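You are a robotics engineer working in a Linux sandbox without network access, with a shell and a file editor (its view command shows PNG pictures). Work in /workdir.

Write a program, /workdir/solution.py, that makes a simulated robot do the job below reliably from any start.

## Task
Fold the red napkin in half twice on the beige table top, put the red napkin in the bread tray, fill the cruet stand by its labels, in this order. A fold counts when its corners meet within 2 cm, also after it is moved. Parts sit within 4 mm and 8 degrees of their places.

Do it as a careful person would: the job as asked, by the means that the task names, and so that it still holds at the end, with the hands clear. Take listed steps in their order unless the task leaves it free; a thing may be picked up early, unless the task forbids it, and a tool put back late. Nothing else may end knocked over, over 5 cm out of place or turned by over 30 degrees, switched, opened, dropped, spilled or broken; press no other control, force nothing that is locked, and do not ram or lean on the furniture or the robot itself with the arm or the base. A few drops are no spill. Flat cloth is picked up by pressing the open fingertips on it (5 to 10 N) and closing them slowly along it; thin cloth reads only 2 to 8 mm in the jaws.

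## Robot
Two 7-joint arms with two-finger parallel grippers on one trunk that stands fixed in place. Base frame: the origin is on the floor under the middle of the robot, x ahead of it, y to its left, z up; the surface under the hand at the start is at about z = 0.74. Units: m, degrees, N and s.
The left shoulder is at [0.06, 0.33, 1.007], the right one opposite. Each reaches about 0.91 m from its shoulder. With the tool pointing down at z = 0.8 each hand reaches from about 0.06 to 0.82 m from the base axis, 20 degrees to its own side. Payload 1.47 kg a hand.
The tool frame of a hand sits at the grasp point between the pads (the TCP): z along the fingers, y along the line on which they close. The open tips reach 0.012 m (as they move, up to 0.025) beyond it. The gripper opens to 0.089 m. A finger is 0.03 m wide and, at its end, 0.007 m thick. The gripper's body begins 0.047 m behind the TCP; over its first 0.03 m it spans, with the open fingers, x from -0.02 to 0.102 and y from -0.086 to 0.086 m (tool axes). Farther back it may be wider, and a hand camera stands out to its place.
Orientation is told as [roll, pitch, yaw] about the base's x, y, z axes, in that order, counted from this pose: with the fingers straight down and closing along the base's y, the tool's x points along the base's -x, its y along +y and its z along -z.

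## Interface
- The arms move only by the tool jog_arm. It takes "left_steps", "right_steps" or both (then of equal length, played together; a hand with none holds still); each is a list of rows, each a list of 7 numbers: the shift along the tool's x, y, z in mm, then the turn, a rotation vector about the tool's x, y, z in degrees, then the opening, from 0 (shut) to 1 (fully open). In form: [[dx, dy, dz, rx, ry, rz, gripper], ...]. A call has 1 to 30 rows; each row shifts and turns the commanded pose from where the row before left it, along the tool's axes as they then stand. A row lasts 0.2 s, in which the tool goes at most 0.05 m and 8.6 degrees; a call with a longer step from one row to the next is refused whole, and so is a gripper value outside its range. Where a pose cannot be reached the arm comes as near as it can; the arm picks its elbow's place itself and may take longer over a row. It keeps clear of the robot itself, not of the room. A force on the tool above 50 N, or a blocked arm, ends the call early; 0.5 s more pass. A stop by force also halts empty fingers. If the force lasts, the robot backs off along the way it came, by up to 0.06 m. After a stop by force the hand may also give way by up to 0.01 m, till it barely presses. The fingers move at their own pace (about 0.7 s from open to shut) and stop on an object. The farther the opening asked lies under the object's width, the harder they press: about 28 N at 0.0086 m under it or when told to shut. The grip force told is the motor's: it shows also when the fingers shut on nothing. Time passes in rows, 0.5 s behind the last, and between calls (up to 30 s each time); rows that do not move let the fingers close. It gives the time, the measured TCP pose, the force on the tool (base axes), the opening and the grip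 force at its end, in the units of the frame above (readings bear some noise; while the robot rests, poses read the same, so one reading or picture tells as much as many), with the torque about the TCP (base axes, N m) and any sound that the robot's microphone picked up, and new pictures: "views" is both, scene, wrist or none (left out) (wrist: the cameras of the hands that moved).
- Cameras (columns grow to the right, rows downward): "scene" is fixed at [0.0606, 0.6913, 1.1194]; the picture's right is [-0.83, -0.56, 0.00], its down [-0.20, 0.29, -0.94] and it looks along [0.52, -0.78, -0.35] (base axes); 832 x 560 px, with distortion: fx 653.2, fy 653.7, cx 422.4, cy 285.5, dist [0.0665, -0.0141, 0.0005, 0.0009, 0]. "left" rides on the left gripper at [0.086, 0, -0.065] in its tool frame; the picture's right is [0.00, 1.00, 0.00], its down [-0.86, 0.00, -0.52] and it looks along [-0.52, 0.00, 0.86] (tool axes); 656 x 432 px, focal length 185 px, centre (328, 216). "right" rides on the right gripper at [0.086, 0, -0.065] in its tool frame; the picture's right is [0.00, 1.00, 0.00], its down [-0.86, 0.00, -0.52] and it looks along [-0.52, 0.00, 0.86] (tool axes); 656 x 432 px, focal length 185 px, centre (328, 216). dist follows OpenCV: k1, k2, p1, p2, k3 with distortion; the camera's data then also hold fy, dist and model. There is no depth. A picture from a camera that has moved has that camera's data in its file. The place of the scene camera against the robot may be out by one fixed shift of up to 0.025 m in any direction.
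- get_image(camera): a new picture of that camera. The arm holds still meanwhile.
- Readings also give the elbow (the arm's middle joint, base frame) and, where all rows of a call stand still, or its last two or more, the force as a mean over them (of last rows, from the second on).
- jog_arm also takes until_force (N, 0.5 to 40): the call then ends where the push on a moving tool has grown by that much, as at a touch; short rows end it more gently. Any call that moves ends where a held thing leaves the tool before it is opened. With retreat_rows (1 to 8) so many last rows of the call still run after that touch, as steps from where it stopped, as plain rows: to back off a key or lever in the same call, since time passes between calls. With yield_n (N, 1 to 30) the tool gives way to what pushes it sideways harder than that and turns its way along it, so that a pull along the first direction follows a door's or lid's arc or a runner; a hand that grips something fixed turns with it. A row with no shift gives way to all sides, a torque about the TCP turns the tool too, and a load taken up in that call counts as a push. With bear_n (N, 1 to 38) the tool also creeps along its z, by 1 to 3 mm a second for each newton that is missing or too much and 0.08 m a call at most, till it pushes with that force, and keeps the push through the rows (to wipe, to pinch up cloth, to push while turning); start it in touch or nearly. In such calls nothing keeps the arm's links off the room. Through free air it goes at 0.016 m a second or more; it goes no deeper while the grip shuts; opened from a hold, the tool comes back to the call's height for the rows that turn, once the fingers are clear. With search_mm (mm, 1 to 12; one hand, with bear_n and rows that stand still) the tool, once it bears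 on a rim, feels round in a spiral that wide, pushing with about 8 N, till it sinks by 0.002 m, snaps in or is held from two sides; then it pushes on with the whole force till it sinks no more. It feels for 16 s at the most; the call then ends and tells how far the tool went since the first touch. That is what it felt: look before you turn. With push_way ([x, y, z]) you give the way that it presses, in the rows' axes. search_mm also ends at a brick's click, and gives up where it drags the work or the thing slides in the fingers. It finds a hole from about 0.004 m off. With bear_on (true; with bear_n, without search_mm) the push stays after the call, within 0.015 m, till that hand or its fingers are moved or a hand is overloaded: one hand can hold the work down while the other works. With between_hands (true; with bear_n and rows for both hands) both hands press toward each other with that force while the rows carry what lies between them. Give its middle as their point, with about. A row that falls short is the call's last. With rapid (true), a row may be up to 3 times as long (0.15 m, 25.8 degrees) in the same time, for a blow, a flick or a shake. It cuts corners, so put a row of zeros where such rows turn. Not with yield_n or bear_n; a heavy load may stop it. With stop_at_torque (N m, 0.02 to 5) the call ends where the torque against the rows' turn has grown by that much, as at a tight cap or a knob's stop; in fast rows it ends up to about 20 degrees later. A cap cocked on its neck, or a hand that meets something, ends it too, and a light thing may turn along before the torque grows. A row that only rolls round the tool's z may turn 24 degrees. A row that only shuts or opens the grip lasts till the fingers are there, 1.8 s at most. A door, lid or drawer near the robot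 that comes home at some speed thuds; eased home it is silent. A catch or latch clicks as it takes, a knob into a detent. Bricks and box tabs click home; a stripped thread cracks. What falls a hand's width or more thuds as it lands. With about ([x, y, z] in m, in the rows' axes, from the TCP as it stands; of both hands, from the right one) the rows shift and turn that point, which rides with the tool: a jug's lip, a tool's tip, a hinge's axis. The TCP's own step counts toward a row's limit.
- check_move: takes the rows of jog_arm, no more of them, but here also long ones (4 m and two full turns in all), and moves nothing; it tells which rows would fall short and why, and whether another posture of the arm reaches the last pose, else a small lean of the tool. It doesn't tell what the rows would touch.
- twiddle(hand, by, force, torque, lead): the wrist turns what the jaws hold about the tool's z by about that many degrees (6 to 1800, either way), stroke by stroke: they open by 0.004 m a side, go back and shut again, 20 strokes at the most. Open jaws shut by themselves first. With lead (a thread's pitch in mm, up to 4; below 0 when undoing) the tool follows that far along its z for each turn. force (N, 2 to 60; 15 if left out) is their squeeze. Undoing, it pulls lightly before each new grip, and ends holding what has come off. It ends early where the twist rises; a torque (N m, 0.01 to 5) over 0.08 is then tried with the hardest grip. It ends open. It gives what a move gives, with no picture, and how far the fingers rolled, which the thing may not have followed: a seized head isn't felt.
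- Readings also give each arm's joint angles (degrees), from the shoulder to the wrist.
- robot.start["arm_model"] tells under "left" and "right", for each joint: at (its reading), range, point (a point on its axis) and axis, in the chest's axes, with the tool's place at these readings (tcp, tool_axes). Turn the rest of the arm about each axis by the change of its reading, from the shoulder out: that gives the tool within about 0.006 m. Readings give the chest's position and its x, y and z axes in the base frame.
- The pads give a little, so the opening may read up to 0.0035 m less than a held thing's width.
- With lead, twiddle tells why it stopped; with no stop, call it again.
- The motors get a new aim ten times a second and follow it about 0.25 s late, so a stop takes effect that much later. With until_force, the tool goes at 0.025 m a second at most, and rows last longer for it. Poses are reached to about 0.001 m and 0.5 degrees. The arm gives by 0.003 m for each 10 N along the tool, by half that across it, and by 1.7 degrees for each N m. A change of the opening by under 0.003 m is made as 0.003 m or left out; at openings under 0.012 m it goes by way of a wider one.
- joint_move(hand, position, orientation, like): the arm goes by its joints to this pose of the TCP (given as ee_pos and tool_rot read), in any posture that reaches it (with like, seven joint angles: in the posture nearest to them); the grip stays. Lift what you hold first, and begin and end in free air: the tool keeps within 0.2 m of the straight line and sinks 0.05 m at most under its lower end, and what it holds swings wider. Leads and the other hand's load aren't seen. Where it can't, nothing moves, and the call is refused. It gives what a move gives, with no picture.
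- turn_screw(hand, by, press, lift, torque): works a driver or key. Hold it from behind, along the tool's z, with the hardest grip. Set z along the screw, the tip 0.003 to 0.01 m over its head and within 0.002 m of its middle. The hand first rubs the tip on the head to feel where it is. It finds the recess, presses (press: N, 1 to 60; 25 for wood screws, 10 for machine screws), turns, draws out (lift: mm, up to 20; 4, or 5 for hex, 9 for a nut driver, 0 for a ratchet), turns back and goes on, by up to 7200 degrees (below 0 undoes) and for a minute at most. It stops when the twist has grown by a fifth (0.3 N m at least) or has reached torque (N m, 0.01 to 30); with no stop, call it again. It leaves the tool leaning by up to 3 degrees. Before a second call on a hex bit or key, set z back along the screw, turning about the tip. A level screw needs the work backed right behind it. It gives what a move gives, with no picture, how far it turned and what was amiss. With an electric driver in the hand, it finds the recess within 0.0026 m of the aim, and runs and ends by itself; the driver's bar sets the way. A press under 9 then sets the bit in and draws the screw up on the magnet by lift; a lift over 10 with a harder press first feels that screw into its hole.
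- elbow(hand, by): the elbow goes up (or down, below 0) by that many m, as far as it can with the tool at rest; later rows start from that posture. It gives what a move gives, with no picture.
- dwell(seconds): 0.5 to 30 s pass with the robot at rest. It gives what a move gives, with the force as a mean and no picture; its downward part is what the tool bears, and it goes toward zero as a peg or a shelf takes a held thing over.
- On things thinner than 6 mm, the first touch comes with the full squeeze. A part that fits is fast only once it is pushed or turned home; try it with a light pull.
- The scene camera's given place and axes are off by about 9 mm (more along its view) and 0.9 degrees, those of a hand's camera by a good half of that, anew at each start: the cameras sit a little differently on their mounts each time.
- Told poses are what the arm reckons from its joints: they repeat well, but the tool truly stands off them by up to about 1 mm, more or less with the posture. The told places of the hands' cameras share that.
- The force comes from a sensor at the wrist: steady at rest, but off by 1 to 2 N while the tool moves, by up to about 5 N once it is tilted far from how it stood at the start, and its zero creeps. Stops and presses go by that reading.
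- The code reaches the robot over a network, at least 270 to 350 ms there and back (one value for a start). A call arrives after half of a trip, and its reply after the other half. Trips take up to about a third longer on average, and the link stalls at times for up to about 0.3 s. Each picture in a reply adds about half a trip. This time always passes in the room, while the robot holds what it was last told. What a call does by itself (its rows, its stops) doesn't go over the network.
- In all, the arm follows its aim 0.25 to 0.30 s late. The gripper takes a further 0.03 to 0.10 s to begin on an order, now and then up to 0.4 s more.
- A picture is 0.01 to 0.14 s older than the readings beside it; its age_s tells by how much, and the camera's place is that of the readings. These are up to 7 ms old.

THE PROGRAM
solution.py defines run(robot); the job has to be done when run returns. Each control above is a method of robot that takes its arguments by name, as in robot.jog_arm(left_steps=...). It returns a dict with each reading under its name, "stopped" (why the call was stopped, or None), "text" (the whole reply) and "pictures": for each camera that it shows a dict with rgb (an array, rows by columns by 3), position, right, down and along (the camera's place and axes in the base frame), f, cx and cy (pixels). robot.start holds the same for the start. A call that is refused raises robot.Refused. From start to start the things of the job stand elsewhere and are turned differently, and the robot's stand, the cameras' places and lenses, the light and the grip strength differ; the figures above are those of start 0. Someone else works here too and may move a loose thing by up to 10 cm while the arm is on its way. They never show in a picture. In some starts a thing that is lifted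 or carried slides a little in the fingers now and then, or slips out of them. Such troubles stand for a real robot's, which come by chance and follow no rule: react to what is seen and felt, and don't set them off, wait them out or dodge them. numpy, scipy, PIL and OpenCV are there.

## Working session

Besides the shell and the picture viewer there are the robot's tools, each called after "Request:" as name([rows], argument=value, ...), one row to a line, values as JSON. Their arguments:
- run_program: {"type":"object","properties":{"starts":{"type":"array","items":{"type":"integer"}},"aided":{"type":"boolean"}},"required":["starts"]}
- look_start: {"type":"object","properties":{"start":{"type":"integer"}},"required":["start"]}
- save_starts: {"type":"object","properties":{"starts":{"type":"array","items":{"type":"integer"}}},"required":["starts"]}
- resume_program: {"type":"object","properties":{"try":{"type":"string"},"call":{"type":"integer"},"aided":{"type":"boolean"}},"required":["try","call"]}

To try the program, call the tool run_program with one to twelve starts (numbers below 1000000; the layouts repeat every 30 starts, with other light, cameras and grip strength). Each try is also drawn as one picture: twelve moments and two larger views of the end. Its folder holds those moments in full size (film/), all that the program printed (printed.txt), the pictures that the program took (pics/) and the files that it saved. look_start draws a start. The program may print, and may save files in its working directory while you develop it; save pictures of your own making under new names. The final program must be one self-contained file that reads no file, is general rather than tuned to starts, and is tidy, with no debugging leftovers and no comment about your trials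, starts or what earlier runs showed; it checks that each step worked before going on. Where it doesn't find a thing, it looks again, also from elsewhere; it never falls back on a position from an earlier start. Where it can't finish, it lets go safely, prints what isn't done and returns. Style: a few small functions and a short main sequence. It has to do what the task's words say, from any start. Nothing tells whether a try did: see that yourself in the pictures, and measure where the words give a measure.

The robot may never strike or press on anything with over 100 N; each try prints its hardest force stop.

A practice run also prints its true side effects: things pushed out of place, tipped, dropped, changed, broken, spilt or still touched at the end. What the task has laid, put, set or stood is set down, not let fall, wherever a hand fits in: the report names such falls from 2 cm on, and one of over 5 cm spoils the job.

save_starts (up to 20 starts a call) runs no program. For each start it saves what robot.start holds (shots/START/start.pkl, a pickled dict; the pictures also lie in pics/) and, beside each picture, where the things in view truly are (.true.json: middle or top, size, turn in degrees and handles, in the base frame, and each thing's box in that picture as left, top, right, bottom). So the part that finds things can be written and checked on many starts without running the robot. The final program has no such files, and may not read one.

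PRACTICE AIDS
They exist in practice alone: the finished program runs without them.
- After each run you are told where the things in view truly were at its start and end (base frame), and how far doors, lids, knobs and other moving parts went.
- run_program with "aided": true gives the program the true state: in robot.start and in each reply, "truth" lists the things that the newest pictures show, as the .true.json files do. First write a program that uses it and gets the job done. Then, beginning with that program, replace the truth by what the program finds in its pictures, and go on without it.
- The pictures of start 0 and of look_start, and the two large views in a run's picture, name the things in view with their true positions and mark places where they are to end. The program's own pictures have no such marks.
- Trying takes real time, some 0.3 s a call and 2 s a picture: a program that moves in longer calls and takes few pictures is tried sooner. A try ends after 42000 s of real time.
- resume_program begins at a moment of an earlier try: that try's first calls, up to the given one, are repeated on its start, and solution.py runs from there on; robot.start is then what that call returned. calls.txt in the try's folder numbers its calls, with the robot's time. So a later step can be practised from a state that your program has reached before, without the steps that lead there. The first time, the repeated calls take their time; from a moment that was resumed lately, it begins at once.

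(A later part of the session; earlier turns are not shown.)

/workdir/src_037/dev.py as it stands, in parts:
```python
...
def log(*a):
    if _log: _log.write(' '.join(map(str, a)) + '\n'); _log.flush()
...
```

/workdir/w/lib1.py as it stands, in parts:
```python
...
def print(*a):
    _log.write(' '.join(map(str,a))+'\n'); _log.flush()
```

Request:
run_program(starts=[810,811,812,815,821,823,825,827,832,833,836,839], aided=true)

```text
start 810: the program ran to its end; ended at 1232 s after 489 calls; force stops 0; side effects: none; picture: runs/037_start810/film.png
truly, at the start (base frame, m): red napkin middle [0.484, 0.128, 0.76], its own corners [[0.366, 0.164, 0.757], [0.454, 0.118, 0.741], [0.6, 0.097, 0.741], [0.422, 0.185, 0.765]], 20% lying open; beige table top top [0.66, -0.05, 0.74], turned -90.0 degrees; set basket top [0.433, -0.25, 0.744], turned -89.0 degrees; salt cellar middle [0.845, -0.327, 0.771], turned -75.0 degrees; pepper pot middle [0.484, -0.07, 0.771], turned -162.0 degrees; oil cruet middle [0.678, -0.252, 0.787], turned 99.0 degrees; vinegar cruet middle [0.734, -0.206, 0.787], turned 173.0 degrees; herb shaker middle [0.726, 0.165, 0.771], turned -127.0 degrees; bread tray middle [0.433, -0.25, 0.757], turned -89.0 degrees
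truly, at the end (base frame, m): red napkin middle [0.43, 0.118, 0.748], its own corners [[0.501, -0.078, 0.742], [0.383, 0.044, 0.747], [0.373, 0.248, 0.742], [0.522, 0.231, 0.741]], 55% lying open; beige table top top [0.66, -0.05, 0.74], turned -90.0 degrees; set basket top [0.432, -0.247, 0.744], turned -90.0 degrees; salt cellar middle [0.845, -0.327, 0.771], turned -75.0 degrees; pepper pot middle [0.62, -0.152, 0.771], turned -176.0 degrees; oil cruet middle [0.678, -0.252, 0.787], turned 99.0 degrees; vinegar cruet middle [0.734, -0.206, 0.787], turned 173.0 degrees; herb shaker middle [0.726, 0.165, 0.771], turned -127.0 degrees; bread tray middle [0.432, -0.247, 0.757], turned -90.0 degrees; cruet stand middle [0.712, -0.02, 0.752], turned -90.0 degrees
truly, parts that move: dough mixer speed dial turns from 0 (shut) to 120 (open) degrees: 0 at the start, 0 to 0 on the way, 0 at the end; dough mixer guard turns from 0 (shut) to 80 (open) degrees: 0 at the start, 0 to 0 on the way, 0 at the end; drinks fridge door turns from 0 (shut) to 112 (open) degrees: 0 at the start, 0 to 0 on the way, 0 at the end

start 811: the program ran to its end; ended at 1400 s after 559 calls; force stops 0; side effects: none; picture: runs/037_start811/film.png
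truly, at the start (base frame, m): red napkin middle [0.507, 0.167, 0.759], its own corners [[0.457, 0.264, 0.741], [0.476, 0.171, 0.741], [0.603, 0.084, 0.741], [0.451, 0.238, 0.762]], 22% lying open; beige table top top [0.66, 0.0, 0.74], turned -90.0 degrees; set basket top [0.439, -0.19, 0.744], turned -84.0 degrees; salt cellar middle [0.614, 0.001, 0.771], turned -131.0 degrees; pepper pot middle [0.605, -0.167, 0.771], turned 161.0 degrees; oil cruet middle [0.733, -0.163, 0.787], turned 67.0 degrees; vinegar cruet middle [0.625, -0.089, 0.787], turned 116.0 degrees; herb shaker middle [0.751, 0.2, 0.771], turned -86.0 degrees; bread tray middle [0.439, -0.19, 0.757], turned -84.0 degrees; cruet stand middle [0.712, 0.03, 0.752], turned -90.0 degrees
truly, at the end (base frame, m): red napkin middle [0.456, 0.24, 0.746], its own corners [[0.537, 0.384, 0.674], [0.545, 0.223, 0.741], [0.35, 0.045, 0.741], [0.519, 0.206, 0.741]], 42% lying open; beige table top top [0.66, 0.0, 0.74], turned -90.0 degrees; set basket top [0.44, -0.188, 0.744], turned -85.0 degrees; salt cellar middle [0.663, -0.222, 0.771], turned -137.0 degrees; pepper pot middle [0.605, -0.167, 0.771], turned 161.0 degrees; oil cruet middle [0.733, -0.163, 0.787], turned 67.0 degrees; vinegar cruet middle [0.621, -0.302, 0.787], turned 111.0 degrees; herb shaker middle [0.751, 0.2, 0.771], turned -86.0 degrees; bread tray middle [0.44, -0.188, 0.757], turned -85.0 degrees; cruet stand middle [0.712, 0.03, 0.752], turned -90.0 degrees
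truly, parts that move: dough mixer speed dial turns from 0 (shut) to 120 (open) degrees: 0 at the start, 0 to 0 on the way, 0 at the end; drinks fridge door turns from 0 (shut) to 112 (open) degrees: 0 at the start, 0 to 0 on the way, 0 at the end; dough mixer guard turns from 0 (shut) to 80 (open) degrees: 0 at the start, 0 to 0 on the way, 0 at the end

start 812: the program ran to its end; ended at 1163 s after 430 calls; force stops 0; side effects: none; picture: runs/037_start812/film.png
truly, at the start (base frame, m): red napkin middle [0.492, 0.121, 0.761], its own corners [[0.439, 0.245, 0.741], [0.483, 0.132, 0.742], [0.54, 0.003, 0.741], [0.455, 0.18, 0.783]], 23% lying open; beige table top top [0.61, 0.05, 0.74], turned -90.0 degrees; set basket top [0.396, -0.092, 0.744], turned -92.0 degrees; salt cellar middle [0.608, -0.255, 0.771], turned -102.0 degrees; pepper pot middle [0.609, -0.092, 0.771], turned -144.0 degrees; oil cruet middle [0.678, -0.17, 0.787], turned 132.0 degrees; vinegar cruet middle [0.733, -0.106, 0.787], turned -111.0 degrees; herb shaker middle [0.697, 0.284, 0.771], turned 16.0 degrees; cruet stand middle [0.662, 0.08, 0.752], turned -90.0 degrees; cruet set leaflet middle [0.869, 0.05, 0.873], turned -90.0 degrees; bread tray middle [0.396, -0.092, 0.757], turned -92.0 degrees
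truly, at the end (base frame, m): red napkin middle [0.401, 0.214, 0.743], its own corners [[0.561, 0.045, 0.741], [0.24, 0.054, 0.746], [0.249, 0.382, 0.742], [0.553, 0.345, 0.744]], 92% lying open; beige table top top [0.61, 0.05, 0.74], turned -90.0 degrees; set basket top [0.396, -0.088, 0.744], turned -92.0 degrees; salt cellar middle [0.608, -0.255, 0.771], turned -102.0 degrees; pepper pot middle [0.609, -0.092, 0.771], turned -144.0 degrees; oil cruet middle [0.678, -0.17, 0.787], turned 132.0 degrees; vinegar cruet middle [0.733, -0.106, 0.787], turned -111.0 degrees; herb shaker middle [0.697, 0.284, 0.771], turned 16.0 degrees; bread tray middle [0.396, -0.088, 0.757], turned -92.0 degrees; cruet stand middle [0.662, 0.08, 0.752], turned -90.0 degrees
truly, parts that move: dough mixer speed dial turns from 0 (shut) to 120 (open) degrees: 0 at the start, 0 to 0 on the way, 0 at the end; dough mixer guard turns from 0 (shut) to 80 (open) degrees: 0 at the start, 0 to 0 on the way, 0 at the end

start 815: the program ran to its end; ended at 1462 s after 570 calls; force stops 0; side effects: none; picture: runs/037_start815/film.png
truly, at the start (base frame, m): red napkin middle [0.54, 0.045, 0.756], its own corners [[0.464, 0.149, 0.741], [0.516, 0.055, 0.741], [0.602, -0.012, 0.741], [0.682, 0.09, 0.741]], 29% lying open; beige table top top [0.71, -0.05, 0.74], turned -90.0 degrees; set basket top [0.521, -0.199, 0.744], turned -87.0 degrees; salt cellar middle [0.645, -0.359, 0.771], turned 109.0 degrees; pepper pot middle [0.685, -0.263, 0.771], turned 114.0 degrees; oil cruet middle [0.757, -0.271, 0.787], turned 80.0 degrees; vinegar cruet middle [0.722, -0.188, 0.787], turned 12.0 degrees; herb shaker middle [0.666, -0.044, 0.771], turned 174.0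 degrees; drinks fridge door middle [0.48, -0.737, 0.956], turned to 0.0 degrees (shut 0.0, open 112.0); bread tray middle [0.521, -0.199, 0.757], turned -87.0 degrees; drink can middle [0.67, -0.648, 0.852], turned -92.0 degrees; drink can middle [0.668, -0.56, 0.852], turned -91.0 degrees; drink can middle [0.669, -0.739, 0.852], turned -90.0 degrees; cruet stand middle [0.762, -0.02, 0.752], turned -90.0 degrees
truly, at the end (base frame, m): red napkin middle [0.551, -0.193, 0.749], its own corners [[0.64, -0.139, 0.749], [0.631, -0.131, 0.744], [0.633, -0.125, 0.745], [0.64, -0.14, 0.762]], 26% lying open; beige table top top [0.71, -0.05, 0.74], turned -90.0 degrees; set basket top [0.527, -0.19, 0.744], turned -90.0 degrees; salt cellar middle [0.645, -0.359, 0.771], turned 109.0 degrees; pepper pot middle [0.685, -0.263, 0.771], turned 114.0 degrees; oil cruet middle [0.757, -0.271, 0.787], turned 80.0 degrees; vinegar cruet middle [0.722, -0.188, 0.787], turned 12.0 degrees; herb shaker middle [0.772, 0.171, 0.771], turned 179.0 degrees; bread tray middle [0.527, -0.19, 0.757], turned -90.0 degrees; cruet stand middle [0.762, -0.02, 0.752], turned -90.0 degrees; cruet set leaflet middle [0.969, -0.05, 0.873], turned -90.0 degrees
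truly, parts that move: drinks fridge door turns from 0 (shut) to 112 (open) degrees: 0 at the start, 0 to 0 on the way, 0 at the end; dough mixer speed dial turns from 0 (shut) to 120 (open) degrees: 0 at the start, 0 to 0 on the way, 0 at the end; dough mixer guard turns from 0 (shut) to 80 (open) degrees: 0 at the start, 0 to 0 on the way, 0 at the end

start 821: the program ran to its end; ended at 1246 s after 496 calls; force stops 0; side effects: none; picture: runs/037_start821/film.png
truly, at the start (base frame, m): red napkin middle [0.425, 0.067, 0.757], its own corners [[0.343, 0.159, 0.741], [0.401, 0.073, 0.74], [0.515, 0.021, 0.741], [0.408, 0.085, 0.783]], 22% lying open; beige table top top [0.61, -0.05, 0.74], turned -90.0 degrees; set basket top [0.442, -0.247, 0.744], turned -100.0 degrees; salt cellar middle [0.667, -0.357, 0.771], turned 146.0 degrees; pepper pot middle [0.711, -0.293, 0.771], turned -166.0 degrees; oil cruet middle [0.63, -0.258, 0.787], turned 99.0 degrees; vinegar cruet middle [0.645, -0.204, 0.787], turned 86.0 degrees; herb shaker middle [0.567, 0.05, 0.771], turned 76.0 degrees; cruet stand middle [0.662, -0.02, 0.752], turned -90.0 degrees; bread tray middle [0.442, -0.247, 0.757], turned -100.0 degrees
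truly, at the end (base frame, m): red napkin middle [0.439, 0.154, 0.744], its own corners [[0.575, 0.282, 0.763], [0.304, 0.321, 0.728], [0.302, 0.023, 0.742], [0.554, -0.018, 0.743]], 81% lying open; beige table top top [0.61, -0.05, 0.74], turned -90.0 degrees; set basket top [0.444, -0.224, 0.744], turned -100.0 degrees; salt cellar middle [0.667, -0.357, 0.771], turned 146.0 degrees; pepper pot middle [0.711, -0.293, 0.771], turned -166.0 degrees; oil cruet middle [0.63, -0.258, 0.787], turned 99.0 degrees; vinegar cruet middle [0.645, -0.204, 0.787], turned 86.0 degrees; herb shaker middle [0.676, 0.17, 0.771], turned 89.0 degrees; bread tray middle [0.444, -0.224, 0.757], turned -100.0 degrees; cruet stand middle [0.662, -0.02, 0.752], turned -90.0 degrees
truly, parts that move: dough mixer speed dial turns from 0 (shut) to 120 (open) degrees: 0 at the start, 0 to 0 on the way, 0 at the end; dough mixer guard turns from 0 (shut) to 80 (open) degrees: 0 at the start, 0 to 0 on the way, 0 at the end

start 823: the program ran to its end; ended at 1440 s after 559 calls; force stops 0; side effects: none; picture: runs/037_start823/film.png
truly, at the start (base frame, m): red napkin middle [0.446, 0.169, 0.759], its own corners [[0.352, 0.255, 0.749], [0.43, 0.173, 0.741], [0.53, 0.142, 0.741], [0.408, 0.207, 0.782]], 22% lying open; beige table top top [0.56, 0.0, 0.74], turned -90.0 degrees; set basket top [0.417, -0.212, 0.744], turned -89.0 degrees; salt cellar middle [0.507, -0.036, 0.771], turned 113.0 degrees; pepper pot middle [0.663, -0.13, 0.771], turned -96.0 degrees; oil cruet middle [0.604, -0.282, 0.787], turned -145.0 degrees; vinegar cruet middle [0.602, -0.163, 0.787], turned -114.0 degrees; herb shaker middle [0.531, 0.279, 0.771], turned 79.0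 degrees; bread tray middle [0.417, -0.212, 0.757], turned -89.0 degrees; cruet stand middle [0.612, 0.03, 0.752], turned -90.0 degrees
truly, at the end (base frame, m): red napkin middle [0.347, 0.196, 0.744], its own corners [[0.393, 0.384, 0.699], [0.386, 0.292, 0.745], [0.274, 0.012, 0.754], [0.473, 0.121, 0.753]], 58% lying open; beige table top top [0.56, 0.0, 0.74], turned -90.0 degrees; set basket top [0.416, -0.206, 0.744], turned -88.0 degrees; salt cellar middle [0.243, -0.099, 0.771], turned 116.0 degrees; pepper pot middle [0.663, -0.13, 0.771], turned -96.0 degrees; oil cruet middle [0.604, -0.282, 0.787], turned -145.0 degrees; vinegar cruet middle [0.602, -0.163, 0.787], turned -114.0 degrees; herb shaker middle [0.625, 0.281, 0.771], turned 80.0 degrees; bread tray middle [0.416, -0.206, 0.757], turned -88.0 degrees; cruet stand middle [0.613, 0.028, 0.752], turned -90.0 degrees; cruet set leaflet middle [0.807, -0.042, 0.873], turned -90.0 degrees
truly, parts that move: dough mixer speed dial turns from 0 (shut) to 120 (open) degrees: 0 at the start, 0 to 0 on the way, 0 at the end; dough mixer guard turns from 0 (shut) to 80 (open) degrees: 0 at the start, 0 to 0 on the way, 0 at the end; drinks fridge door turns from 0 (shut) to 112 (open) degrees: 0 at the start, 0 to 0 on the way, 0 at the end

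start 825: the program ran to its end; ended at 1248 s after 491 calls; force stops 0; side effects: none; picture: runs/037_start825/film.png
truly, at the start (base frame, m): red napkin middle [0.494, 0.176, 0.758], its own corners [[0.4, 0.266, 0.759], [0.472, 0.192, 0.741], [0.584, 0.123, 0.741], [0.462, 0.236, 0.772]], 22% lying open; beige table top top [0.66, 0.05, 0.74], turned -90.0 degrees; set basket top [0.427, -0.15, 0.744], turned -93.0 degrees; salt cellar middle [0.653, -0.237, 0.771], turned -123.0 degrees; pepper pot middle [0.619, -0.002, 0.771], turned 119.0 degrees; oil cruet middle [0.724, -0.211, 0.787], turned -72.0 degrees; vinegar cruet middle [0.668, -0.09, 0.787], turned 39.0 degrees; herb shaker middle [0.733, 0.26, 0.771], turned 95.0 degrees; bread tray middle [0.427, -0.15, 0.757], turned -93.0 degrees; cruet stand middle [0.712, 0.08, 0.752], turned -90.0 degrees; drinks fridge door middle [0.43, -0.637, 0.956], turned to 0.0 degrees (shut 0.0, open 112.0)
truly, at the end (base frame, m): red napkin middle [0.491, 0.245, 0.743], its own corners [[0.35, 0.423, 0.759], [0.658, 0.387, 0.741], [0.643, 0.068, 0.742], [0.316, 0.096, 0.742]], 92% lying open; beige table top top [0.66, 0.05, 0.74], turned -90.0 degrees; set basket top [0.426, -0.143, 0.744], turned -92.0 degrees; salt cellar middle [0.653, -0.237, 0.771], turned -123.0 degrees; pepper pot middle [0.604, -0.049, 0.771], turned 115.0 degrees; oil cruet middle [0.724, -0.211, 0.787], turned -72.0 degrees; vinegar cruet middle [0.668, -0.09, 0.787], turned 39.0 degrees; herb shaker middle [0.733, 0.26, 0.771], turned 95.0 degrees; bread tray middle [0.426, -0.143, 0.757], turned -92.0 degrees; cruet stand middle [0.714, 0.08, 0.752], turned -91.0 degrees
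truly, parts that move: drinks fridge door turns from 0 (shut) to 112 (open) degrees: 0 at the start, 0 to 0 on the way, 0 at the end; dough mixer speed dial turns from 0 (shut) to 120 (open) degrees: 0 at the start, 0 to 0 on the way, 0 at the end; dough mixer guard turns from 0 (shut) to 80 (open) degrees: 0 at the start, 0 to 0 on the way, 0 at the end

start 827: the program ran to its end; ended at 1294 s after 530 calls; force stops 0; side effects: none; picture: runs/037_start827/film.png
truly, at the start (base frame, m): red napkin middle [0.545, 0.187, 0.76], its own corners [[0.465, 0.278, 0.76], [0.532, 0.192, 0.741], [0.619, 0.13, 0.741], [0.526, 0.249, 0.773]], 19% lying open; beige table top top [0.71, 0.05, 0.74], turned -90.0 degrees; set basket top [0.486, -0.132, 0.744], turned -92.0 degrees; salt cellar middle [0.678, 0.048, 0.771], turned -162.0 degrees; pepper pot middle [0.684, -0.012, 0.771], turned 153.0 degrees; oil cruet middle [0.662, -0.261, 0.787], turned -123.0 degrees; vinegar cruet middle [0.712, -0.108, 0.787], turned 172.0 degrees; herb shaker middle [0.699, 0.256, 0.771], turned -66.0 degrees; drinks fridge door middle [0.48, -0.637, 0.956], turned to 0.0 degrees (shut 0.0, open 112.0); drink can middle [0.67, -0.548, 0.852], turned -92.0 degrees; drink can middle [0.669, -0.639, 0.852], turned -90.0 degrees; drink can middle [0.668, -0.46, 0.852], turned -91.0 degrees; bread tray middle [0.486, -0.132, 0.757], turned -92.0 degrees; drink can middle [0.749, -0.549, 0.852], turned -92.0 degrees
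truly, at the end (base frame, m): red napkin middle [0.41, 0.231, 0.753], its own corners [[0.411, 0.339, 0.748], [0.41, 0.345, 0.756], [0.416, 0.372, 0.753], [0.415, 0.066, 0.742]], 15% lying open; beige table top top [0.71, 0.05, 0.74], turned -90.0 degrees; set basket top [0.497, -0.13, 0.744], turned -93.0 degrees; salt cellar middle [0.674, -0.168, 0.771], turned 122.0 degrees; pepper pot middle [0.664, -0.098, 0.771], turned -177.0 degrees; oil cruet middle [0.662, -0.261, 0.787], turned -123.0 degrees; vinegar cruet middle [0.712, -0.108, 0.787], turned 172.0 degrees; herb shaker middle [0.771, 0.271, 0.771], turned -64.0 degrees; bread tray middle [0.497, -0.13, 0.757], turned -93.0 degrees; cruet stand middle [0.762, 0.08, 0.752], turned -90.0 degrees
truly, parts that move: drinks fridge door turns from 0 (shut) to 112 (open) degrees: 0 at the start, 0 to 0 on the way, 0 at the end; dough mixer speed dial turns from 0 (shut) to 120 (open) degrees: 0 at the start, 0 to 0 on the way, 0 at the end; dough mixer guard turns from 0 (shut) to 80 (open) degrees: 0 at the start, 0 to 0 on the way, 0 at the end

start 832: the program ran to its end; ended at 1498 s after 596 calls; force stops 0; side effects: none; picture: runs/037_start832/film.png
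truly, at the start (base frame, m): red napkin middle [0.588, 0.274, 0.758], its own corners [[0.492, 0.372, 0.741], [0.566, 0.281, 0.741], [0.71, 0.228, 0.741], [0.573, 0.349, 0.769]], 23% lying open; beige table top top [0.71, 0.1, 0.74], turned -90.0 degrees; set basket top [0.466, -0.026, 0.744], turned -90.0 degrees; salt cellar middle [0.715, -0.153, 0.771], turned 103.0 degrees; pepper pot middle [0.644, 0.084, 0.771], turned 11.0 degrees; oil cruet middle [0.641, -0.101, 0.787], turned -133.0 degrees; vinegar cruet middle [0.67, -0.024, 0.787], turned 44.0 degrees; herb shaker middle [0.684, 0.36, 0.771], turned 111.0 degrees; drinks fridge door middle [0.48, -0.587, 0.956], turned to 0.0 degrees (shut 0.0, open 112.0); drink can middle [0.669, -0.589, 0.852], turned -90.0 degrees; drink can middle [0.67, -0.498, 0.852], turned -92.0 degrees; drink can middle [0.668, -0.41, 0.852], turned -91.0 degrees
truly, at the end (base frame, m): red napkin middle [0.431, -0.037, 0.749], its own corners [[0.351, 0.024, 0.745], [0.351, 0.027, 0.761], [0.355, 0.016, 0.754], [0.352, 0.011, 0.744]], 25% lying open; beige table top top [0.71, 0.1, 0.74], turned -90.0 degrees; set basket top [0.465, -0.033, 0.744], turned -89.0 degrees; salt cellar middle [0.715, -0.153, 0.771], turned 103.0 degrees; pepper pot middle [0.757, -0.055, 0.771], turned -3.0 degrees; oil cruet middle [0.641, -0.101, 0.787], turned -133.0 degrees; vinegar cruet middle [0.67, -0.024, 0.787], turned 44.0 degrees; herb shaker middle [0.773, 0.366, 0.771], turned 110.0 degrees; bread tray middle [0.465, -0.033, 0.757], turned -89.0 degrees; cruet stand middle [0.762, 0.13, 0.752], turned -90.0 degrees
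truly, parts that move: drinks fridge door turns from 0 (shut) to 112 (open) degrees: 0 at the start, 0 to 0 on the way, 0 at the end; dough mixer speed dial turns from 0 (shut) to 120 (open) degrees: 0 at the start, 0 to 0 on the way, 0 at the end; dough mixer guard turns from 0 (shut) to 80 (open) degrees: 0 at the start, 0 to 0 on the way, 0 at the end

start 833: the program ran to its end; ended at 1450 s after 520 calls; force stops 0; side effects: none; picture: runs/037_start833/film.png
truly, at the start (base frame, m): red napkin middle [0.487, 0.107, 0.759], its own corners [[0.403, 0.202, 0.749], [0.47, 0.114, 0.741], [0.575, 0.026, 0.741], [0.432, 0.12, 0.773]], 20% lying open; beige table top top [0.61, 0.0, 0.74], turned -90.0 degrees; set basket top [0.385, -0.184, 0.744], turned -90.0 degrees; salt cellar middle [0.611, -0.196, 0.771], turned -23.0 degrees; pepper pot middle [0.607, -0.281, 0.771], turned -108.0 degrees; oil cruet middle [0.692, -0.156, 0.787], turned 88.0 degrees; vinegar cruet middle [0.549, -0.012, 0.787], turned 83.0 degrees; herb shaker middle [0.689, 0.223, 0.771], turned -105.0 degrees; bread tray middle [0.385, -0.184, 0.757], turned -90.0 degrees; cruet stand middle [0.662, 0.03, 0.752], turned -90.0 degrees
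truly, at the end (base frame, m): red napkin middle [0.444, 0.193, 0.742], its own corners [[0.288, 0.366, 0.74], [0.308, 0.062, 0.747], [0.557, 0.031, 0.741], [0.606, 0.323, 0.745]], 85% lying open; beige table top top [0.61, 0.0, 0.74], turned -90.0 degrees; set basket top [0.385, -0.184, 0.744], turned -90.0 degrees; salt cellar middle [0.611, -0.196, 0.771], turned -23.0 degrees; pepper pot middle [0.607, -0.281, 0.771], turned -108.0 degrees; oil cruet middle [0.692, -0.156, 0.787], turned 88.0 degrees; vinegar cruet middle [0.672, -0.24, 0.787], turned 88.0 degrees; herb shaker middle [0.689, 0.223, 0.771], turned -105.0 degrees; bread tray middle [0.385, -0.184, 0.757], turned -90.0 degrees; cruet stand middle [0.662, 0.029, 0.752], turned -90.0 degrees
truly, parts that move: dough mixer speed dial turns from 0 (shut) to 120 (open) degrees: 0 at the start, 0 to 0 on the way, 0 at the end; dough mixer guard turns from 0 (shut) to 80 (open) degrees: 0 at the start, 0 to 0 on the way, 0 at the end

start 836: the program ran to its end; ended at 1364 s after 528 calls; force stops 0; side effects: none; picture: runs/037_start836/film.png
truly, at the start (base frame, m): red napkin middle [0.467, 0.135, 0.76], its own corners [[0.403, 0.232, 0.744], [0.444, 0.142, 0.742], [0.529, 0.096, 0.741], [0.491, 0.181, 0.766]], 20% lying open; beige table top top [0.66, 0.0, 0.74], turned -90.0 degrees; set basket top [0.425, -0.183, 0.744], turned -85.0 degrees; salt cellar middle [0.745, -0.134, 0.771], turned -22.0 degrees; pepper pot middle [0.787, -0.026, 0.771], turned -82.0 degrees; oil cruet middle [0.712, -0.293, 0.787], turned 25.0 degrees; vinegar cruet middle [0.638, -0.116, 0.787], turned -103.0 degrees; herb shaker middle [0.642, 0.116, 0.771], turned -91.0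 degrees; drinks fridge door middle [0.43, -0.687, 0.956], turned to 0.0 degrees (shut 0.0, open 112.0); drink can middle [0.62, -0.598, 0.852], turned -92.0 degrees; drink can middle [0.619, -0.689, 0.852], turned -90.0 degrees; drink can middle [0.618, -0.51, 0.852], turned -91.0 degrees; drink can middle [0.699, -0.6, 0.852], turned -92.0 degrees; drink can middle [0.7, -0.691, 0.852], turned -92.0 degrees; drink can middle [0.698, -0.509, 0.852], turned -90.0 degrees; bread tray middle [0.425, -0.183, 0.757], turned -85.0 degrees
truly, at the end (base frame, m): red napkin middle [0.42, 0.185, 0.748], its own corners [[0.45, 0.214, 0.745], [0.402, 0.291, 0.759], [0.569, 0.186, 0.741], [0.374, -0.008, 0.741]], 41% lying open; beige table top top [0.66, 0.0, 0.74], turned -90.0 degrees; set basket top [0.425, -0.176, 0.744], turned -86.0 degrees; salt cellar middle [0.745, -0.134, 0.771], turned -22.0 degrees; pepper pot middle [0.787, -0.026, 0.771], turned -82.0 degrees; oil cruet middle [0.712, -0.293, 0.787], turned 25.0 degrees; vinegar cruet middle [0.642, -0.16, 0.787], turned -108.0 degrees; herb shaker middle [0.721, 0.219, 0.771], turned -78.0 degrees; bread tray middle [0.425, -0.176, 0.757], turned -86.0 degrees; cruet stand middle [0.712, 0.03, 0.752], turned -90.0 degrees
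truly, parts that move: drinks fridge door turns from 0 (shut) to 112 (open) degrees: 0 at the start, 0 to 0 on the way, 0 at the end; dough mixer speed dial turns from 0 (shut) to 120 (open) degrees: 0 at the start, 0 to 0 on the way, 0 at the end; dough mixer guard turns from 0 (shut) to 80 (open) degrees: 0 at the start, 0 to 0 on the way, 0 at the end; dough mixer hook turns from 0 (shut) to 180 (open) degrees: 0 at the start, 0 to 0 on the way, 0 at the end

start 839: the program ran to its end; ended at 1313 s after 507 calls; force stops 0; side effects: none; picture: runs/037_start839/film.png
truly, at the start (base frame, m): red napkin middle [0.392, 0.153, 0.756], its own corners [[0.297, 0.242, 0.754], [0.375, 0.171, 0.741], [0.497, 0.109, 0.741], [0.371, 0.213, 0.775]], 22% lying open; beige table top top [0.56, 0.0, 0.74], turned -90.0 degrees; set basket top [0.325, -0.181, 0.744], turned -93.0 degrees; salt cellar middle [0.531, 0.066, 0.771], turned -26.0 degrees; pepper pot middle [0.67, -0.164, 0.771], turned -106.0 degrees; oil cruet middle [0.497, -0.24, 0.787], turned -91.0 degrees; vinegar cruet middle [0.549, -0.179, 0.787], turned -94.0 degrees; herb shaker middle [0.596, 0.256, 0.771], turned 97.0 degrees; cruet stand middle [0.612, 0.03, 0.752], turned -90.0 degrees; bread tray middle [0.325, -0.181, 0.757], turned -93.0 degrees; cruet set leaflet middle [0.792, 0.108, 0.873], turned -89.0 degrees
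truly, at the end (base frame, m): red napkin middle [0.413, 0.134, 0.745], its own corners [[0.281, -0.037, 0.741], [0.511, 0.015, 0.741], [0.523, 0.293, 0.741], [0.255, 0.29, 0.743]], 79% lying open; beige table top top [0.56, 0.0, 0.74], turned -90.0 degrees; set basket top [0.326, -0.182, 0.744], turned -93.0 degrees; salt cellar middle [0.525, -0.103, 0.771], turned -25.0 degrees; pepper pot middle [0.67, -0.164, 0.771], turned -106.0 degrees; oil cruet middle [0.497, -0.24, 0.787], turned -91.0 degrees; vinegar cruet middle [0.549, -0.179, 0.787], turned -94.0 degrees; herb shaker middle [0.624, 0.258, 0.771], turned 98.0 degrees; cruet stand middle [0.612, 0.03, 0.752], turned -90.0 degrees; bread tray middle [0.326, -0.182, 0.757], turned -93.0 degrees
truly, parts that move: dough mixer speed dial turns from 0 (shut) to 120 (open) degrees: 0 at the start, 0 to 0 on the way, 0 at the end; dough mixer guard turns from 0 (shut) to 80 (open) degrees: 0 at the start, 0 to 0 on the way, 0 at the end
```

```bash
cd /workdir; cat > w/m6.py <<'E'
import sys,glob,re,numpy as np
np.set_printoptions(linewidth=200)
def cs(l): return np.array(eval(l[l.index('[['):l.index(']]')+2]))
f=lambda a:' '.join('%3d'%x for x in a)
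skip=sys.argv[2].split(',') if len(sys.argv)>2 else []
for d in sorted(glob.glob(f'runs/{sys.argv[1]}_*')):
    L=open(d+'/log.txt').read().split('\n'); g=''; ir=''
    for i,l in enumerate(L):
        if l.startswith('targets'): tg=l.split('span')[1].split()[0]+'/'+l.split()[-1]
        if l.startswith('F2 start'): print(d[-3:],tg,l[9:].replace('np.',''))
        if 'abort' in l or 'HELD' in l: print(d[-3:],l.strip())
        if l.startswith('MID'): print('   MID',l.split()[1],[m.split()[-1] for m in L[i:i+12] if m[:1]=='#' and 'pinched' in m][:2],*[m for m in L[i:i+14] if m.startswith('LOPS')])
        if l.startswith('GAP'): g='seen '+l.split()[1]
        if l.startswith('  IRON'): ir=''.join(h[0] for h in l.split()[1:]) or '-'
        if l.startswith('ST '):
            c=cs(l); t=l.split()[1]; top=l.split('top')[1].split()[0]
            if t in skip or t in('pre','mid','slid','tgrip'): ir=g=''; continue
            if t in('f1','iron1'): print('   %-6s far %s near %s top %s'%(t,f((c[0]-c[1])[:2]),f((c[3]-c[2])[:2]*[-1,1]),top),ir)
            elif 'hang' in t: print('   %-6s%3s z'%(t,l.split()[2]),f(c[:,2]-c[:,2].min()),'| s',f(c[:,1]-c[:,1].max()),'| splay',f(c[:,0]-c[:,0].min()))
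            else: print('   %-6s%3s o'%(t,l.split()[2]),f(c[:,0]-c[:,0].max()),'| s',f(c[:,1]-c[:,1].max()),'| top',top,ir,g)
            ir=g=''
E
python3 w/m6.py 037 free,thang,laid,tA2,tA3 | head -230
```

```text
810 0.317/0.0103 {'iron': False, 'taut': 0} sound True
   f1     far  -3  -4 near  21   6 top 9 
   iron1  far  -2  -2 near  21   7 top 10 lr
   iron1  far  -1   6 near  21  10 top 10 lr
   MID left ['0.0019', '0.0032'] LOPSIDED 25 -15
   MID left ['0.0029', '0.0024'] LOPSIDED 25 -15
   hang   30 z  11   0  10   5 | s  -2   0 -26  -9 | splay  22  18   6   0
   layA   34 o  -5   0 -11 -14 | s  -1   0 -31  -6 | top 28  
   ironA  34 o  -8   0  -4 -11 | s  -2   0 -34  -8 | top 16 lr 
   ironA  33 o -12  -3   0 -13 | s  -3   0 -33 -11 | top 15 lr 
   seen   33 o -12  -3   0 -13 | s  -3   0 -33 -11 | top 15  seen 24
   ironB  38 o -20  -8   0 -15 | s  -1   0 -34 -13 | top 15 l 
   ironB  40 o -23 -10   0 -15 | s  -1   0 -34 -15 | top 16 l 
   seen   40 o -23 -10   0 -15 | s  -1   0 -34 -15 | top 16  seen 51
810 0.28/0.0123 {'iron': True, 'taut': 1} sound False
   f1     far   0  -1 near   4  -7 top 22 
   iron1  far   0   2 near   5  -6 top 15 lr
   iron1  far  -2   8 near   4  -3 top 13 lr
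   MID left ['0.0019', '0.0032'] LOPSIDED 7 -12
   MID left ['0.0032', '0.0032'] LOPSIDED 7 -12
   hang   50 z   8   2   0   7 | s   0 -16  -9 -11 | splay  45  50  18   0
   layA   18 o  -7   0  -2  -9 | s   0 -15 -16  -9 | top 28  
   ironA  18 o  -9   0  -2 -11 | s   0 -13 -12  -7 | top 19 lr 
   ironA  18 o -10   0  -2 -10 | s   0 -11 -11  -7 | top 19 lr 
   seen   18 o -10   0  -2 -10 | s   0 -11 -11  -7 | top 19  seen 7
   ironB  21 o -15  -2   0  -9 | s   0  -9 -14 -12 | top 26 l 
   ironB  36 o -27  -5   0  -8 | s   0 -16 -24 -22 | top 25 l 
   seen   36 o -27  -5   0  -8 | s   0 -16 -24 -22 | top 25  seen 77
   tray   34 o -19  -8  -1   0 | s   0 -22 -28 -26 | top 26  seen 34
   tA1    22 o  -6   0   0  -2 | s   0 -16 -20 -19 | top 30 l 
   tB1    55 o -12  -8   0   0 | s   0 -14 -51 -54 | top 37 l 
   tray   55 o  -7  -1   0   0 | s   0 -17 -54 -55 | top 35  seen 19
811 0.336/0.0047 {'iron': True, 'taut': 1} sound True
   f1     far  -8   0 near -13  -3 top 17 
   iron1  far -10   2 near -13  -4 top 17 lr
   iron1  far -11   3 near -11  -2 top 18 lr
   MID left ['0.0104', '0.0027'] LOPSIDED -3 2
   hang   85 z  26   0   0  40 | s  -8 -74 -63   0 | splay  54  13   0  24
   layA  102 o   0  -7 -16 -20 | s  -6 -101 -78   0 | top 31  
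   ironA 103 o   0  -4 -13 -22 | s  -9 -101 -79   0 | top 32 lr 
   ironA 103 o  -4   0 -12 -29 | s  -9 -98 -78   0 | top 29 lr 
   seen  103 o  -4   0 -12 -29 | s  -9 -98 -78   0 | top 29  seen 16
811 0.261/0.0181 {'iron': True, 'taut': 0} sound False
   f1     far -18   9 near  20 -11 top 18 
   iron1  far -16   5 near  16 -11 top 18 lr
   iron1  far -18   6 near  13  -3 top 18 lr
   MID left ['0.0032', '0.002'] LOPSIDED 1 -1
   hang   58 z  31   0   3   5 | s   0  -5 -10 -11 | splay  50  10   0   0
   layA   32 o -23   0  -1 -13 | s   0  -8 -22 -12 | top 25  
   ironA  31 o -20   0  -5 -14 | s   0 -12 -27 -14 | top 21 lr 
   ironA  29 o -14   0 -12 -18 | s   0 -18 -28 -14 | top 20 lr 
   seen   29 o -14   0 -12 -18 | s   0 -18 -28 -14 | top 20  seen 70
   ironB  28 o -14   0 -12 -18 | s   0 -15 -27 -12 | top 20 l 
   ironB  30 o -16   0 -12 -18 | s   0 -17 -29 -15 | top 20 l 
   seen   30 o -16   0 -12 -18 | s   0 -17 -29 -15 | top 20  seen 69
   tray   27 o -20   0  -3 -17 | s   0  -5 -20 -12 | top 33  seen 15
   tA1    29 o -15   0  -2 -13 | s   0  -6 -23 -12 | top 28 l 
   tB1    38 o -19   0  -1 -12 | s   0 -12 -33 -24 | top 38 l 
   tray   38 o -15   0   0  -9 | s   0 -11 -35 -27 | top 34  seen 21
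811 0.322/0.0049 {'iron': False, 'taut': 1} sound True
   f1     far   2  -2 near  -7   2 top 18 
   MID right ['0.0024', '0.0032'] LOPSIDED -6 4
   hang   48 z   6   0   2  26 | s -14 -12  -8   0 | splay  40  31  10   0
   layA   41 o  -2   0  -9 -39 | s  -9 -11  -9   0 | top 29  
   ironA  43 o  -5   0  -9 -41 | s -11 -14  -9   0 | top 23 lr 
   ironA  51 o  -4   0  -9 -49 | s -12 -14  -9   0 | top 23 lr 
   seen   51 o  -4   0  -9 -49 | s -12 -14  -9   0 | top 23  seen 5
   ironB  51 o  -4   0  -9 -50 | s -12 -13  -9   0 | top 22 l 
   ironB  52 o  -3   0  -8 -50 | s -10 -12  -9   0 | top 18 l 
   seen   52 o  -3   0  -8 -50 | s -10 -12  -9   0 | top 18  seen 0
812 0.313/0.012 {'iron': True, 'taut': 0} sound False
   f1     far  10  -7 near   5  -8 top 12 
   iron1  far   9  -3 near   4  -7 top 10 lr
   iron1  far   1  -3 near   4  -3 top 8 lr
   MID right ['0.0019', '0.0031'] LOPSIDED 5 16
   hang   26 z   7   5   0   2 | s -16 -21   0  -4 | splay  22  11  15   0
   layA   20 o  -2  -2   0  -6 | s -18 -18   0  -1 | top 24  
   ironA  20 o  -9  -4   0  -6 | s -14 -18   0  -1 | top 15 lr 
   ironA  20 o -10  -5   0  -6 | s -14 -18   0  -1 | top 15 lr 
   seen   20 o -10  -5   0  -6 | s -14 -18   0  -1 | top 15  seen 4
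   ironB  21 o -11  -4   0  -5 | s -12 -15  -3   0 | top 17 l 
   ironB  20 o -11  -5   0  -6 | s -13 -17  -2   0 | top 16 l 
   seen   20 o -11  -5   0  -6 | s -13 -17  -2   0 | top 16  seen 5
   tray   21 o -20  -4  -2   0 | s -10 -19   0  -3 | top 21  seen 17
   tA1    19 o  -6  -1  -1   0 | s -11 -19   0  -2 | top 35 l 
   tB1    21 o  -4  -1  -1   0 | s  -8 -21   0  -3 | top 25 l 
   tray   22 o   0  -1  -1   0 | s -12 -21   0  -3 | top 31  seen 7
815 0.322/0.0062 {'iron': True, 'taut': 1} sound True
   f1     far   6  -5 near   0  -5 top 16 
   iron1  far   8  -5 near  -2  -3 top 11 lr
   iron1  far   6   2 near  -2  -2 top 12 lr
   MID left ['0.0025', '0.002'] LOPSIDED -7 4
   hang   17 z   4   0   2   7 | s  -2  -2   0  -1 | splay  17  15   0   0
   layA   18 o  -2   0  -7 -17 | s  -3   0  -6  -5 | top 24  
   ironA  26 o   0  -3 -14 -26 | s   0  -1  -6  -1 | top 17 lr 
   ironA  30 o   0  -5 -18 -29 | s  -4  -4  -7   0 | top 16 lr 
   seen   30 o   0  -5 -18 -29 | s  -4  -4  -7   0 | top 16  seen 72
   ironB  26 o   0  -2 -15 -26 | s   0  -4  -9  -1 | top 18 l 
   ironB  23 o  -3   0 -13 -23 | s   0  -9 -14  -7 | top 19 l 
   seen   23 o  -3   0 -13 -23 | s   0  -9 -14  -7 | top 19  seen 22
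   tray   21 o  -3   0  -8 -12 | s   0  -9 -20 -19 | top 35  seen 5
   tA1    22 o  -1   0  -9 -13 | s   0  -9 -18 -17 | top 28 l 
   tB1    47 o  -3  -1   0  -3 | s   0 -12 -47 -46 | top 41 l 
   tray   49 o   0  -2  -1  -6 | s   0 -13 -49 -47 | top 40  seen 11
815 0.318/0.0043 {'iron': False, 'taut': 0} sound True
   f1     far  -4  -2 near   1  -4 top 18 
   MID right ['0.0027', '0.0027'] LOPSIDED -10 1
   hang   23 z   9   0   5   5 | s  -2   0   0 -10 | splay  21  20  12   0
   layA   22 o  -3   0 -14 -21 | s  -4   0  -5  -6 | top 27  
   ironA  25 o  -4   0 -16 -25 | s  -5   0  -3  -4 | top 23 lr 
   ironA  26 o  -5   0 -16 -25 | s  -8  -4  -3   0 | top 23 lr 
   seen   26 o  -5   0 -16 -25 | s  -8  -4  -3   0 | top 23  seen 5
   ironB  26 o  -4   0 -16 -25 | s  -8  -4  -2   0 | top 22 l 
   ironB  25 o  -5   0 -16 -24 | s  -7  -3  -2   0 | top 23 l 
   seen   25 o  -5   0 -16 -24 | s  -7  -3  -2   0 | top 23  seen 8
   tray   19 o -11   0 -15 -16 | s   0   0  -6  -7 | top 29  seen 11
   tA1    18 o  -8   0 -15 -16 | s   0   0  -5  -6 | top 27 - 
   tB1    16 o -10   0  -9  -9 | s   0   0 -11 -12 | top 34 l 
   tray   17 o -11   0  -8  -9 | s   0  -1 -15 -16 | top 28  seen 11
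815 0.297/0.0071 {'iron': True, 'taut': 1} sound False
   f1     far   7   3 near   6 -14 top 17 
   iron1  far   7   5 near   2  -6 top 17 lr
   iron1  far   8   3 near   4  -9 top 18 r
   MID right ['0.002', '0.0'] LOPSIDED -3 -10
   MID right ['0.0095', '0.0025'] LOPSIDED -3 -10
   hang   57 z  18  15   0  10 | s   0 -11 -22 -26 | splay  40  55  14   0
   layA   28 o  -9  -7   0 -12 | s   0  -8 -26 -22 | top 27  
   ironA  28 o  -3   0  -1 -13 | s   0  -9 -27 -19 | top 19 lr 
   ironA  27 o  -1   0  -1 -11 | s   0  -5 -23 -14 | top 29 lr 
   seen   27 o  -1   0  -1 -11 | s   0  -5 -23 -14 | top 29  seen 6
   ironB  28 o  -1   0  -1 -11 | s   0  -4 -23 -14 | top 26 l 
   ironB  28 o  -2  -1   0 -10 | s   0  -3 -22 -13 | top 22 l 
   seen   28 o  -2  -1   0 -10 | s   0  -3 -22 -13 | top 22  seen 8
   tray   29 o -13 -10   0  -5 | s   0  -4 -21 -24 | top 41  seen 27
   tA1    29 o -13 -10   0  -5 | s   0  -4 -21 -24 | top 34 - 
   tB1    21 o -11  -6   0  -6 | s   0   0  -8 -10 | top 34 l 
   tray   24 o -14 -15   0  -6 | s   0   0  -7  -9 | top 32  seen 18
821 0.312/0.0124 {'iron': True, 'taut': 1} sound False
   f1     far  -8   0 near  18   5 top 15 
   iron1  far -11  11 near  16   6 top 21 lr
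   iron1  far  -9  11 near  16   7 top 19 r
   MID right ['0.0029', '0.0032'] LOPSIDED 4 -7
   hang   39 z  19   0   4   9 | s   0  -7 -24 -10 | splay  36  24  25   0
   layA   31 o -13   0 -15 -18 | s   0  -4 -31   0 | top 29  
   ironA  31 o -15   0 -12 -20 | s   0  -2 -30   0 | top 17 lr 
   ironA  31 o -14   0  -8 -19 | s   0  -1 -30  -1 | top 17 lr 
   seen   31 o -14   0  -8 -19 | s   0  -1 -30  -1 | top 17  seen 7
   ironB  31 o -15   0  -5 -20 | s  -1   0 -30  -3 | top 16 l 
   ironB  34 o -21  -6   0 -21 | s  -3   0 -30 -10 | top 17 l 
   seen   34 o -21  -6   0 -21 | s  -3   0 -30 -10 | top 17  seen 32
   tray   32 o -30 -15 -24   0 | s  -1   0 -24  -5 | top 31  seen 32
   tA1    25 o  -5  -3  -7   0 | s  -6   0 -24  -3 | top 30 l 
   tB1    27 o  -4   0  -7  -1 | s  -1   0 -26  -9 | top 30 l 
   tray   25 o  -1  -2  -4   0 | s   0  -1 -25  -8 | top 29  seen 20
821 0.318/0.0088 {'iron': False, 'taut': 0} sound True
   f1     far   4   0 near  -2   1 top 20 
   MID right ['0.0019', '0.0035'] LOPSIDED 1 1
   hang   37 z  10   0   0   8 | s   0  -1   0  -2 | splay  37  31  11   0
   layA   21 o  -3   0  -1 -20 | s  -3   0  -6   0 | top 26  
   ironA  24 o  -3   0  -1 -24 | s  -3   0  -6  -1 | top 25 lr 
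   ironA  27 o  -2   0  -1 -26 | s -10   0  -6  -7 | top 25 lr 
   seen   27 o  -2   0  -1 -26 | s -10   0  -6  -7 | top 25  seen 50
   ironB  27 o  -2   0   0 -23 | s  -9   0  -6 -14 | top 19 l 
   ironB  27 o  -4  -2   0 -23 | s  -5   0  -6 -16 | top 17 l 
   seen   27 o  -4  -2   0 -23 | s  -5   0  -6 -16 | top 17  seen 79
   tray   21 o  -5   0  -2 -21 | s  -5  -2  -2   0 | top 36  seen 38
   tA1    40 o   0  -3  -3 -14 | s -30 -13  -5   0 | top 40 l 
   tB1    34 o   0  -1  -1  -9 | s -15 -15  -6   0 | top 38 l 
   tray   38 o   0  -4  -6 -10 | s -22 -19  -5   0 | top 41  seen 114
821 0.329/0.002 {'iron': True, 'taut': 1} sound True
   f1     far  -6  -1 near  -4   1 top 15 
   iron1  far  -5   0 near  -5   1 top 15 lr
   iron1  far   0   7 near  -4   1 top 15 lr
   MID left ['0.0024', '0.0019'] LOPSIDED 12 -9
   hang  203 z  21   0   2  47 | s  -2 -35 -197   0 | splay  32   0   1  16
   layA  239 o  -8   0  -7 -50 | s -32 -65 -235   0 | top 41  
   ironA 244 o -43  -7   0 -89 | s -10 -41 -228   0 | top 37 lr 
   ironA 245 o -34 -11   0 -98 | s -16 -37 -225   0 | top 37 lr 
   seen  245 o -34 -11   0 -98 | s -16 -37 -225   0 | top 37  seen 48
823 0.322/0.0051 {'iron': True, 'taut': 1} sound True
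   f1     far   3   1 near  -2  -3 top 15 
   iron1  far  10 -18 near  -2  -3 top 17 lr
   iron1  far  13 -24 near  -3   0 top 16 lr
823 0.324/0.0082 {'iron': True, 'taut': 0} sound True
   f1     far  -6 -36 near   1  -1 top 18 
   iron1  far  -9 -34 near   3  -1 top 21 lr
   iron1  far  -5 -29 near   5   0 top 18 lr
823 0.325/0.0036 {'iron': False, 'taut': 1} sound True
   f1     far  -7  -7 near   8   0 top 12 
   MID right ['0.0032', '0.0029'] LOPSIDED 2 -6
   hang   39 z  15   0   2   6 | s  -4   0 -11  -6 | splay  38  20   7   0
   layA   13 o  -7   0  -5 -12 | s  -6   0  -9  -2 | top 26  
   ironA  14 o  -8   0  -5 -12 | s  -6   0  -8  -2 | top 15 lr 
   ironA  32 o  -4   0 -22 -30 | s -10   0 -15 -11 | top 27 lr 
   seen   32 o  -4   0 -22 -30 | s -10   0 -15 -11 | top 27  seen 48
   ironB  32 o  -4   0 -22 -30 | s -10   0 -15 -11 | top 27 - 
   ironB  32 o  -4   0 -22 -30 | s -10   0 -15 -11 | top 27 - 
   seen   32 o  -4   0 -22 -30 | s -10   0 -15 -11 | top 27  seen 48
   tray   16 o  -7   0  -2  -4 | s -15   0  -4   0 | top 28  seen 14
   tA1     9 o  -1   0   0  -1 | s  -9   0  -5  -2 | top 37 l 
   tB1    12 o   0   0   0  -1 | s  -8   0  -6  -2 | top 23 l 
   tray   20 o   0   0   0  -1 | s  -2   0  -6  -2 | top 26  seen 7
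823 0.323/0.0051 {'iron': True, 'taut': 0} sound True
   f1     far -37 -30 near   6 -34 top 20 
   iron1  far -36 -30 near   3 -30 top 19 r
   iron1  far -37 -27 near   5 -34 top 18 r
823 0.315/0.0231 {'iron': True, 'taut': 1} sound False
   f1     far  -9  -3 near  34  10 top 20 
   iron1  far  -7   8 near  35  13 top 18 lr
   iron1  far  -8   8 near  34  15 top 16 r
825 0.32/0.0092 {'iron': False, 'taut': 1} sound True
   f1     far   6  -8 near   3  -2 top 12 
   MID right ['0.0031', '0.0023'] LOPSIDED 8 -2
   hang   30 z  12   0   1   6 | s   0   0  -5  -2 | splay  30  23  12   0
   layA   23 o   0   0  -2 -18 | s -13  -5 -10   0 | top 27  
   ironA  22 o  -1   0  -4 -19 | s -12  -4  -8   0 | top 21 lr 
   ironA  22 o   0   0  -2 -18 | s -12  -4  -9   0 | top 21 lr 
   seen   22 o   0   0  -2 -18 | s -12  -4  -9   0 | top 21  seen 2
   ironB  21 o   0   0  -2 -18 | s -10  -3  -8   0 | top 20 l 
   ironB  20 o  -1   0  -3 -18 | s  -9  -3  -8   0 | top 19 l 
   seen   20 o  -1   0  -3 -18 | s  -9  -3  -8   0 | top 19  seen 2
   tray   18 o   0   0   0 -10 | s -14  -6 -10   0 | top 31  seen 14
   tA1    15 o   0   0   0  -7 | s -11  -5 -10   0 | top 32 l 
   tB1    20 o   0  -1   0  -3 | s -11  -5 -17   0 | top 25 l 
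   tray   20 o   0  -1   0   0 | s -12  -5 -18   0 | top 22  seen 12
825 0.333/0.0051 {'iron': True, 'taut': 0} sound True
   f1     far   5  -6 near  -2  -5 top 9 
   iron1  far   4  -5 near  -2  -6 top 11 lr
   iron1  far   5   2 near  -5  -1 top 9 lr
   MID left ['0.0031', '0.0021'] LOPSIDED 0 5
```

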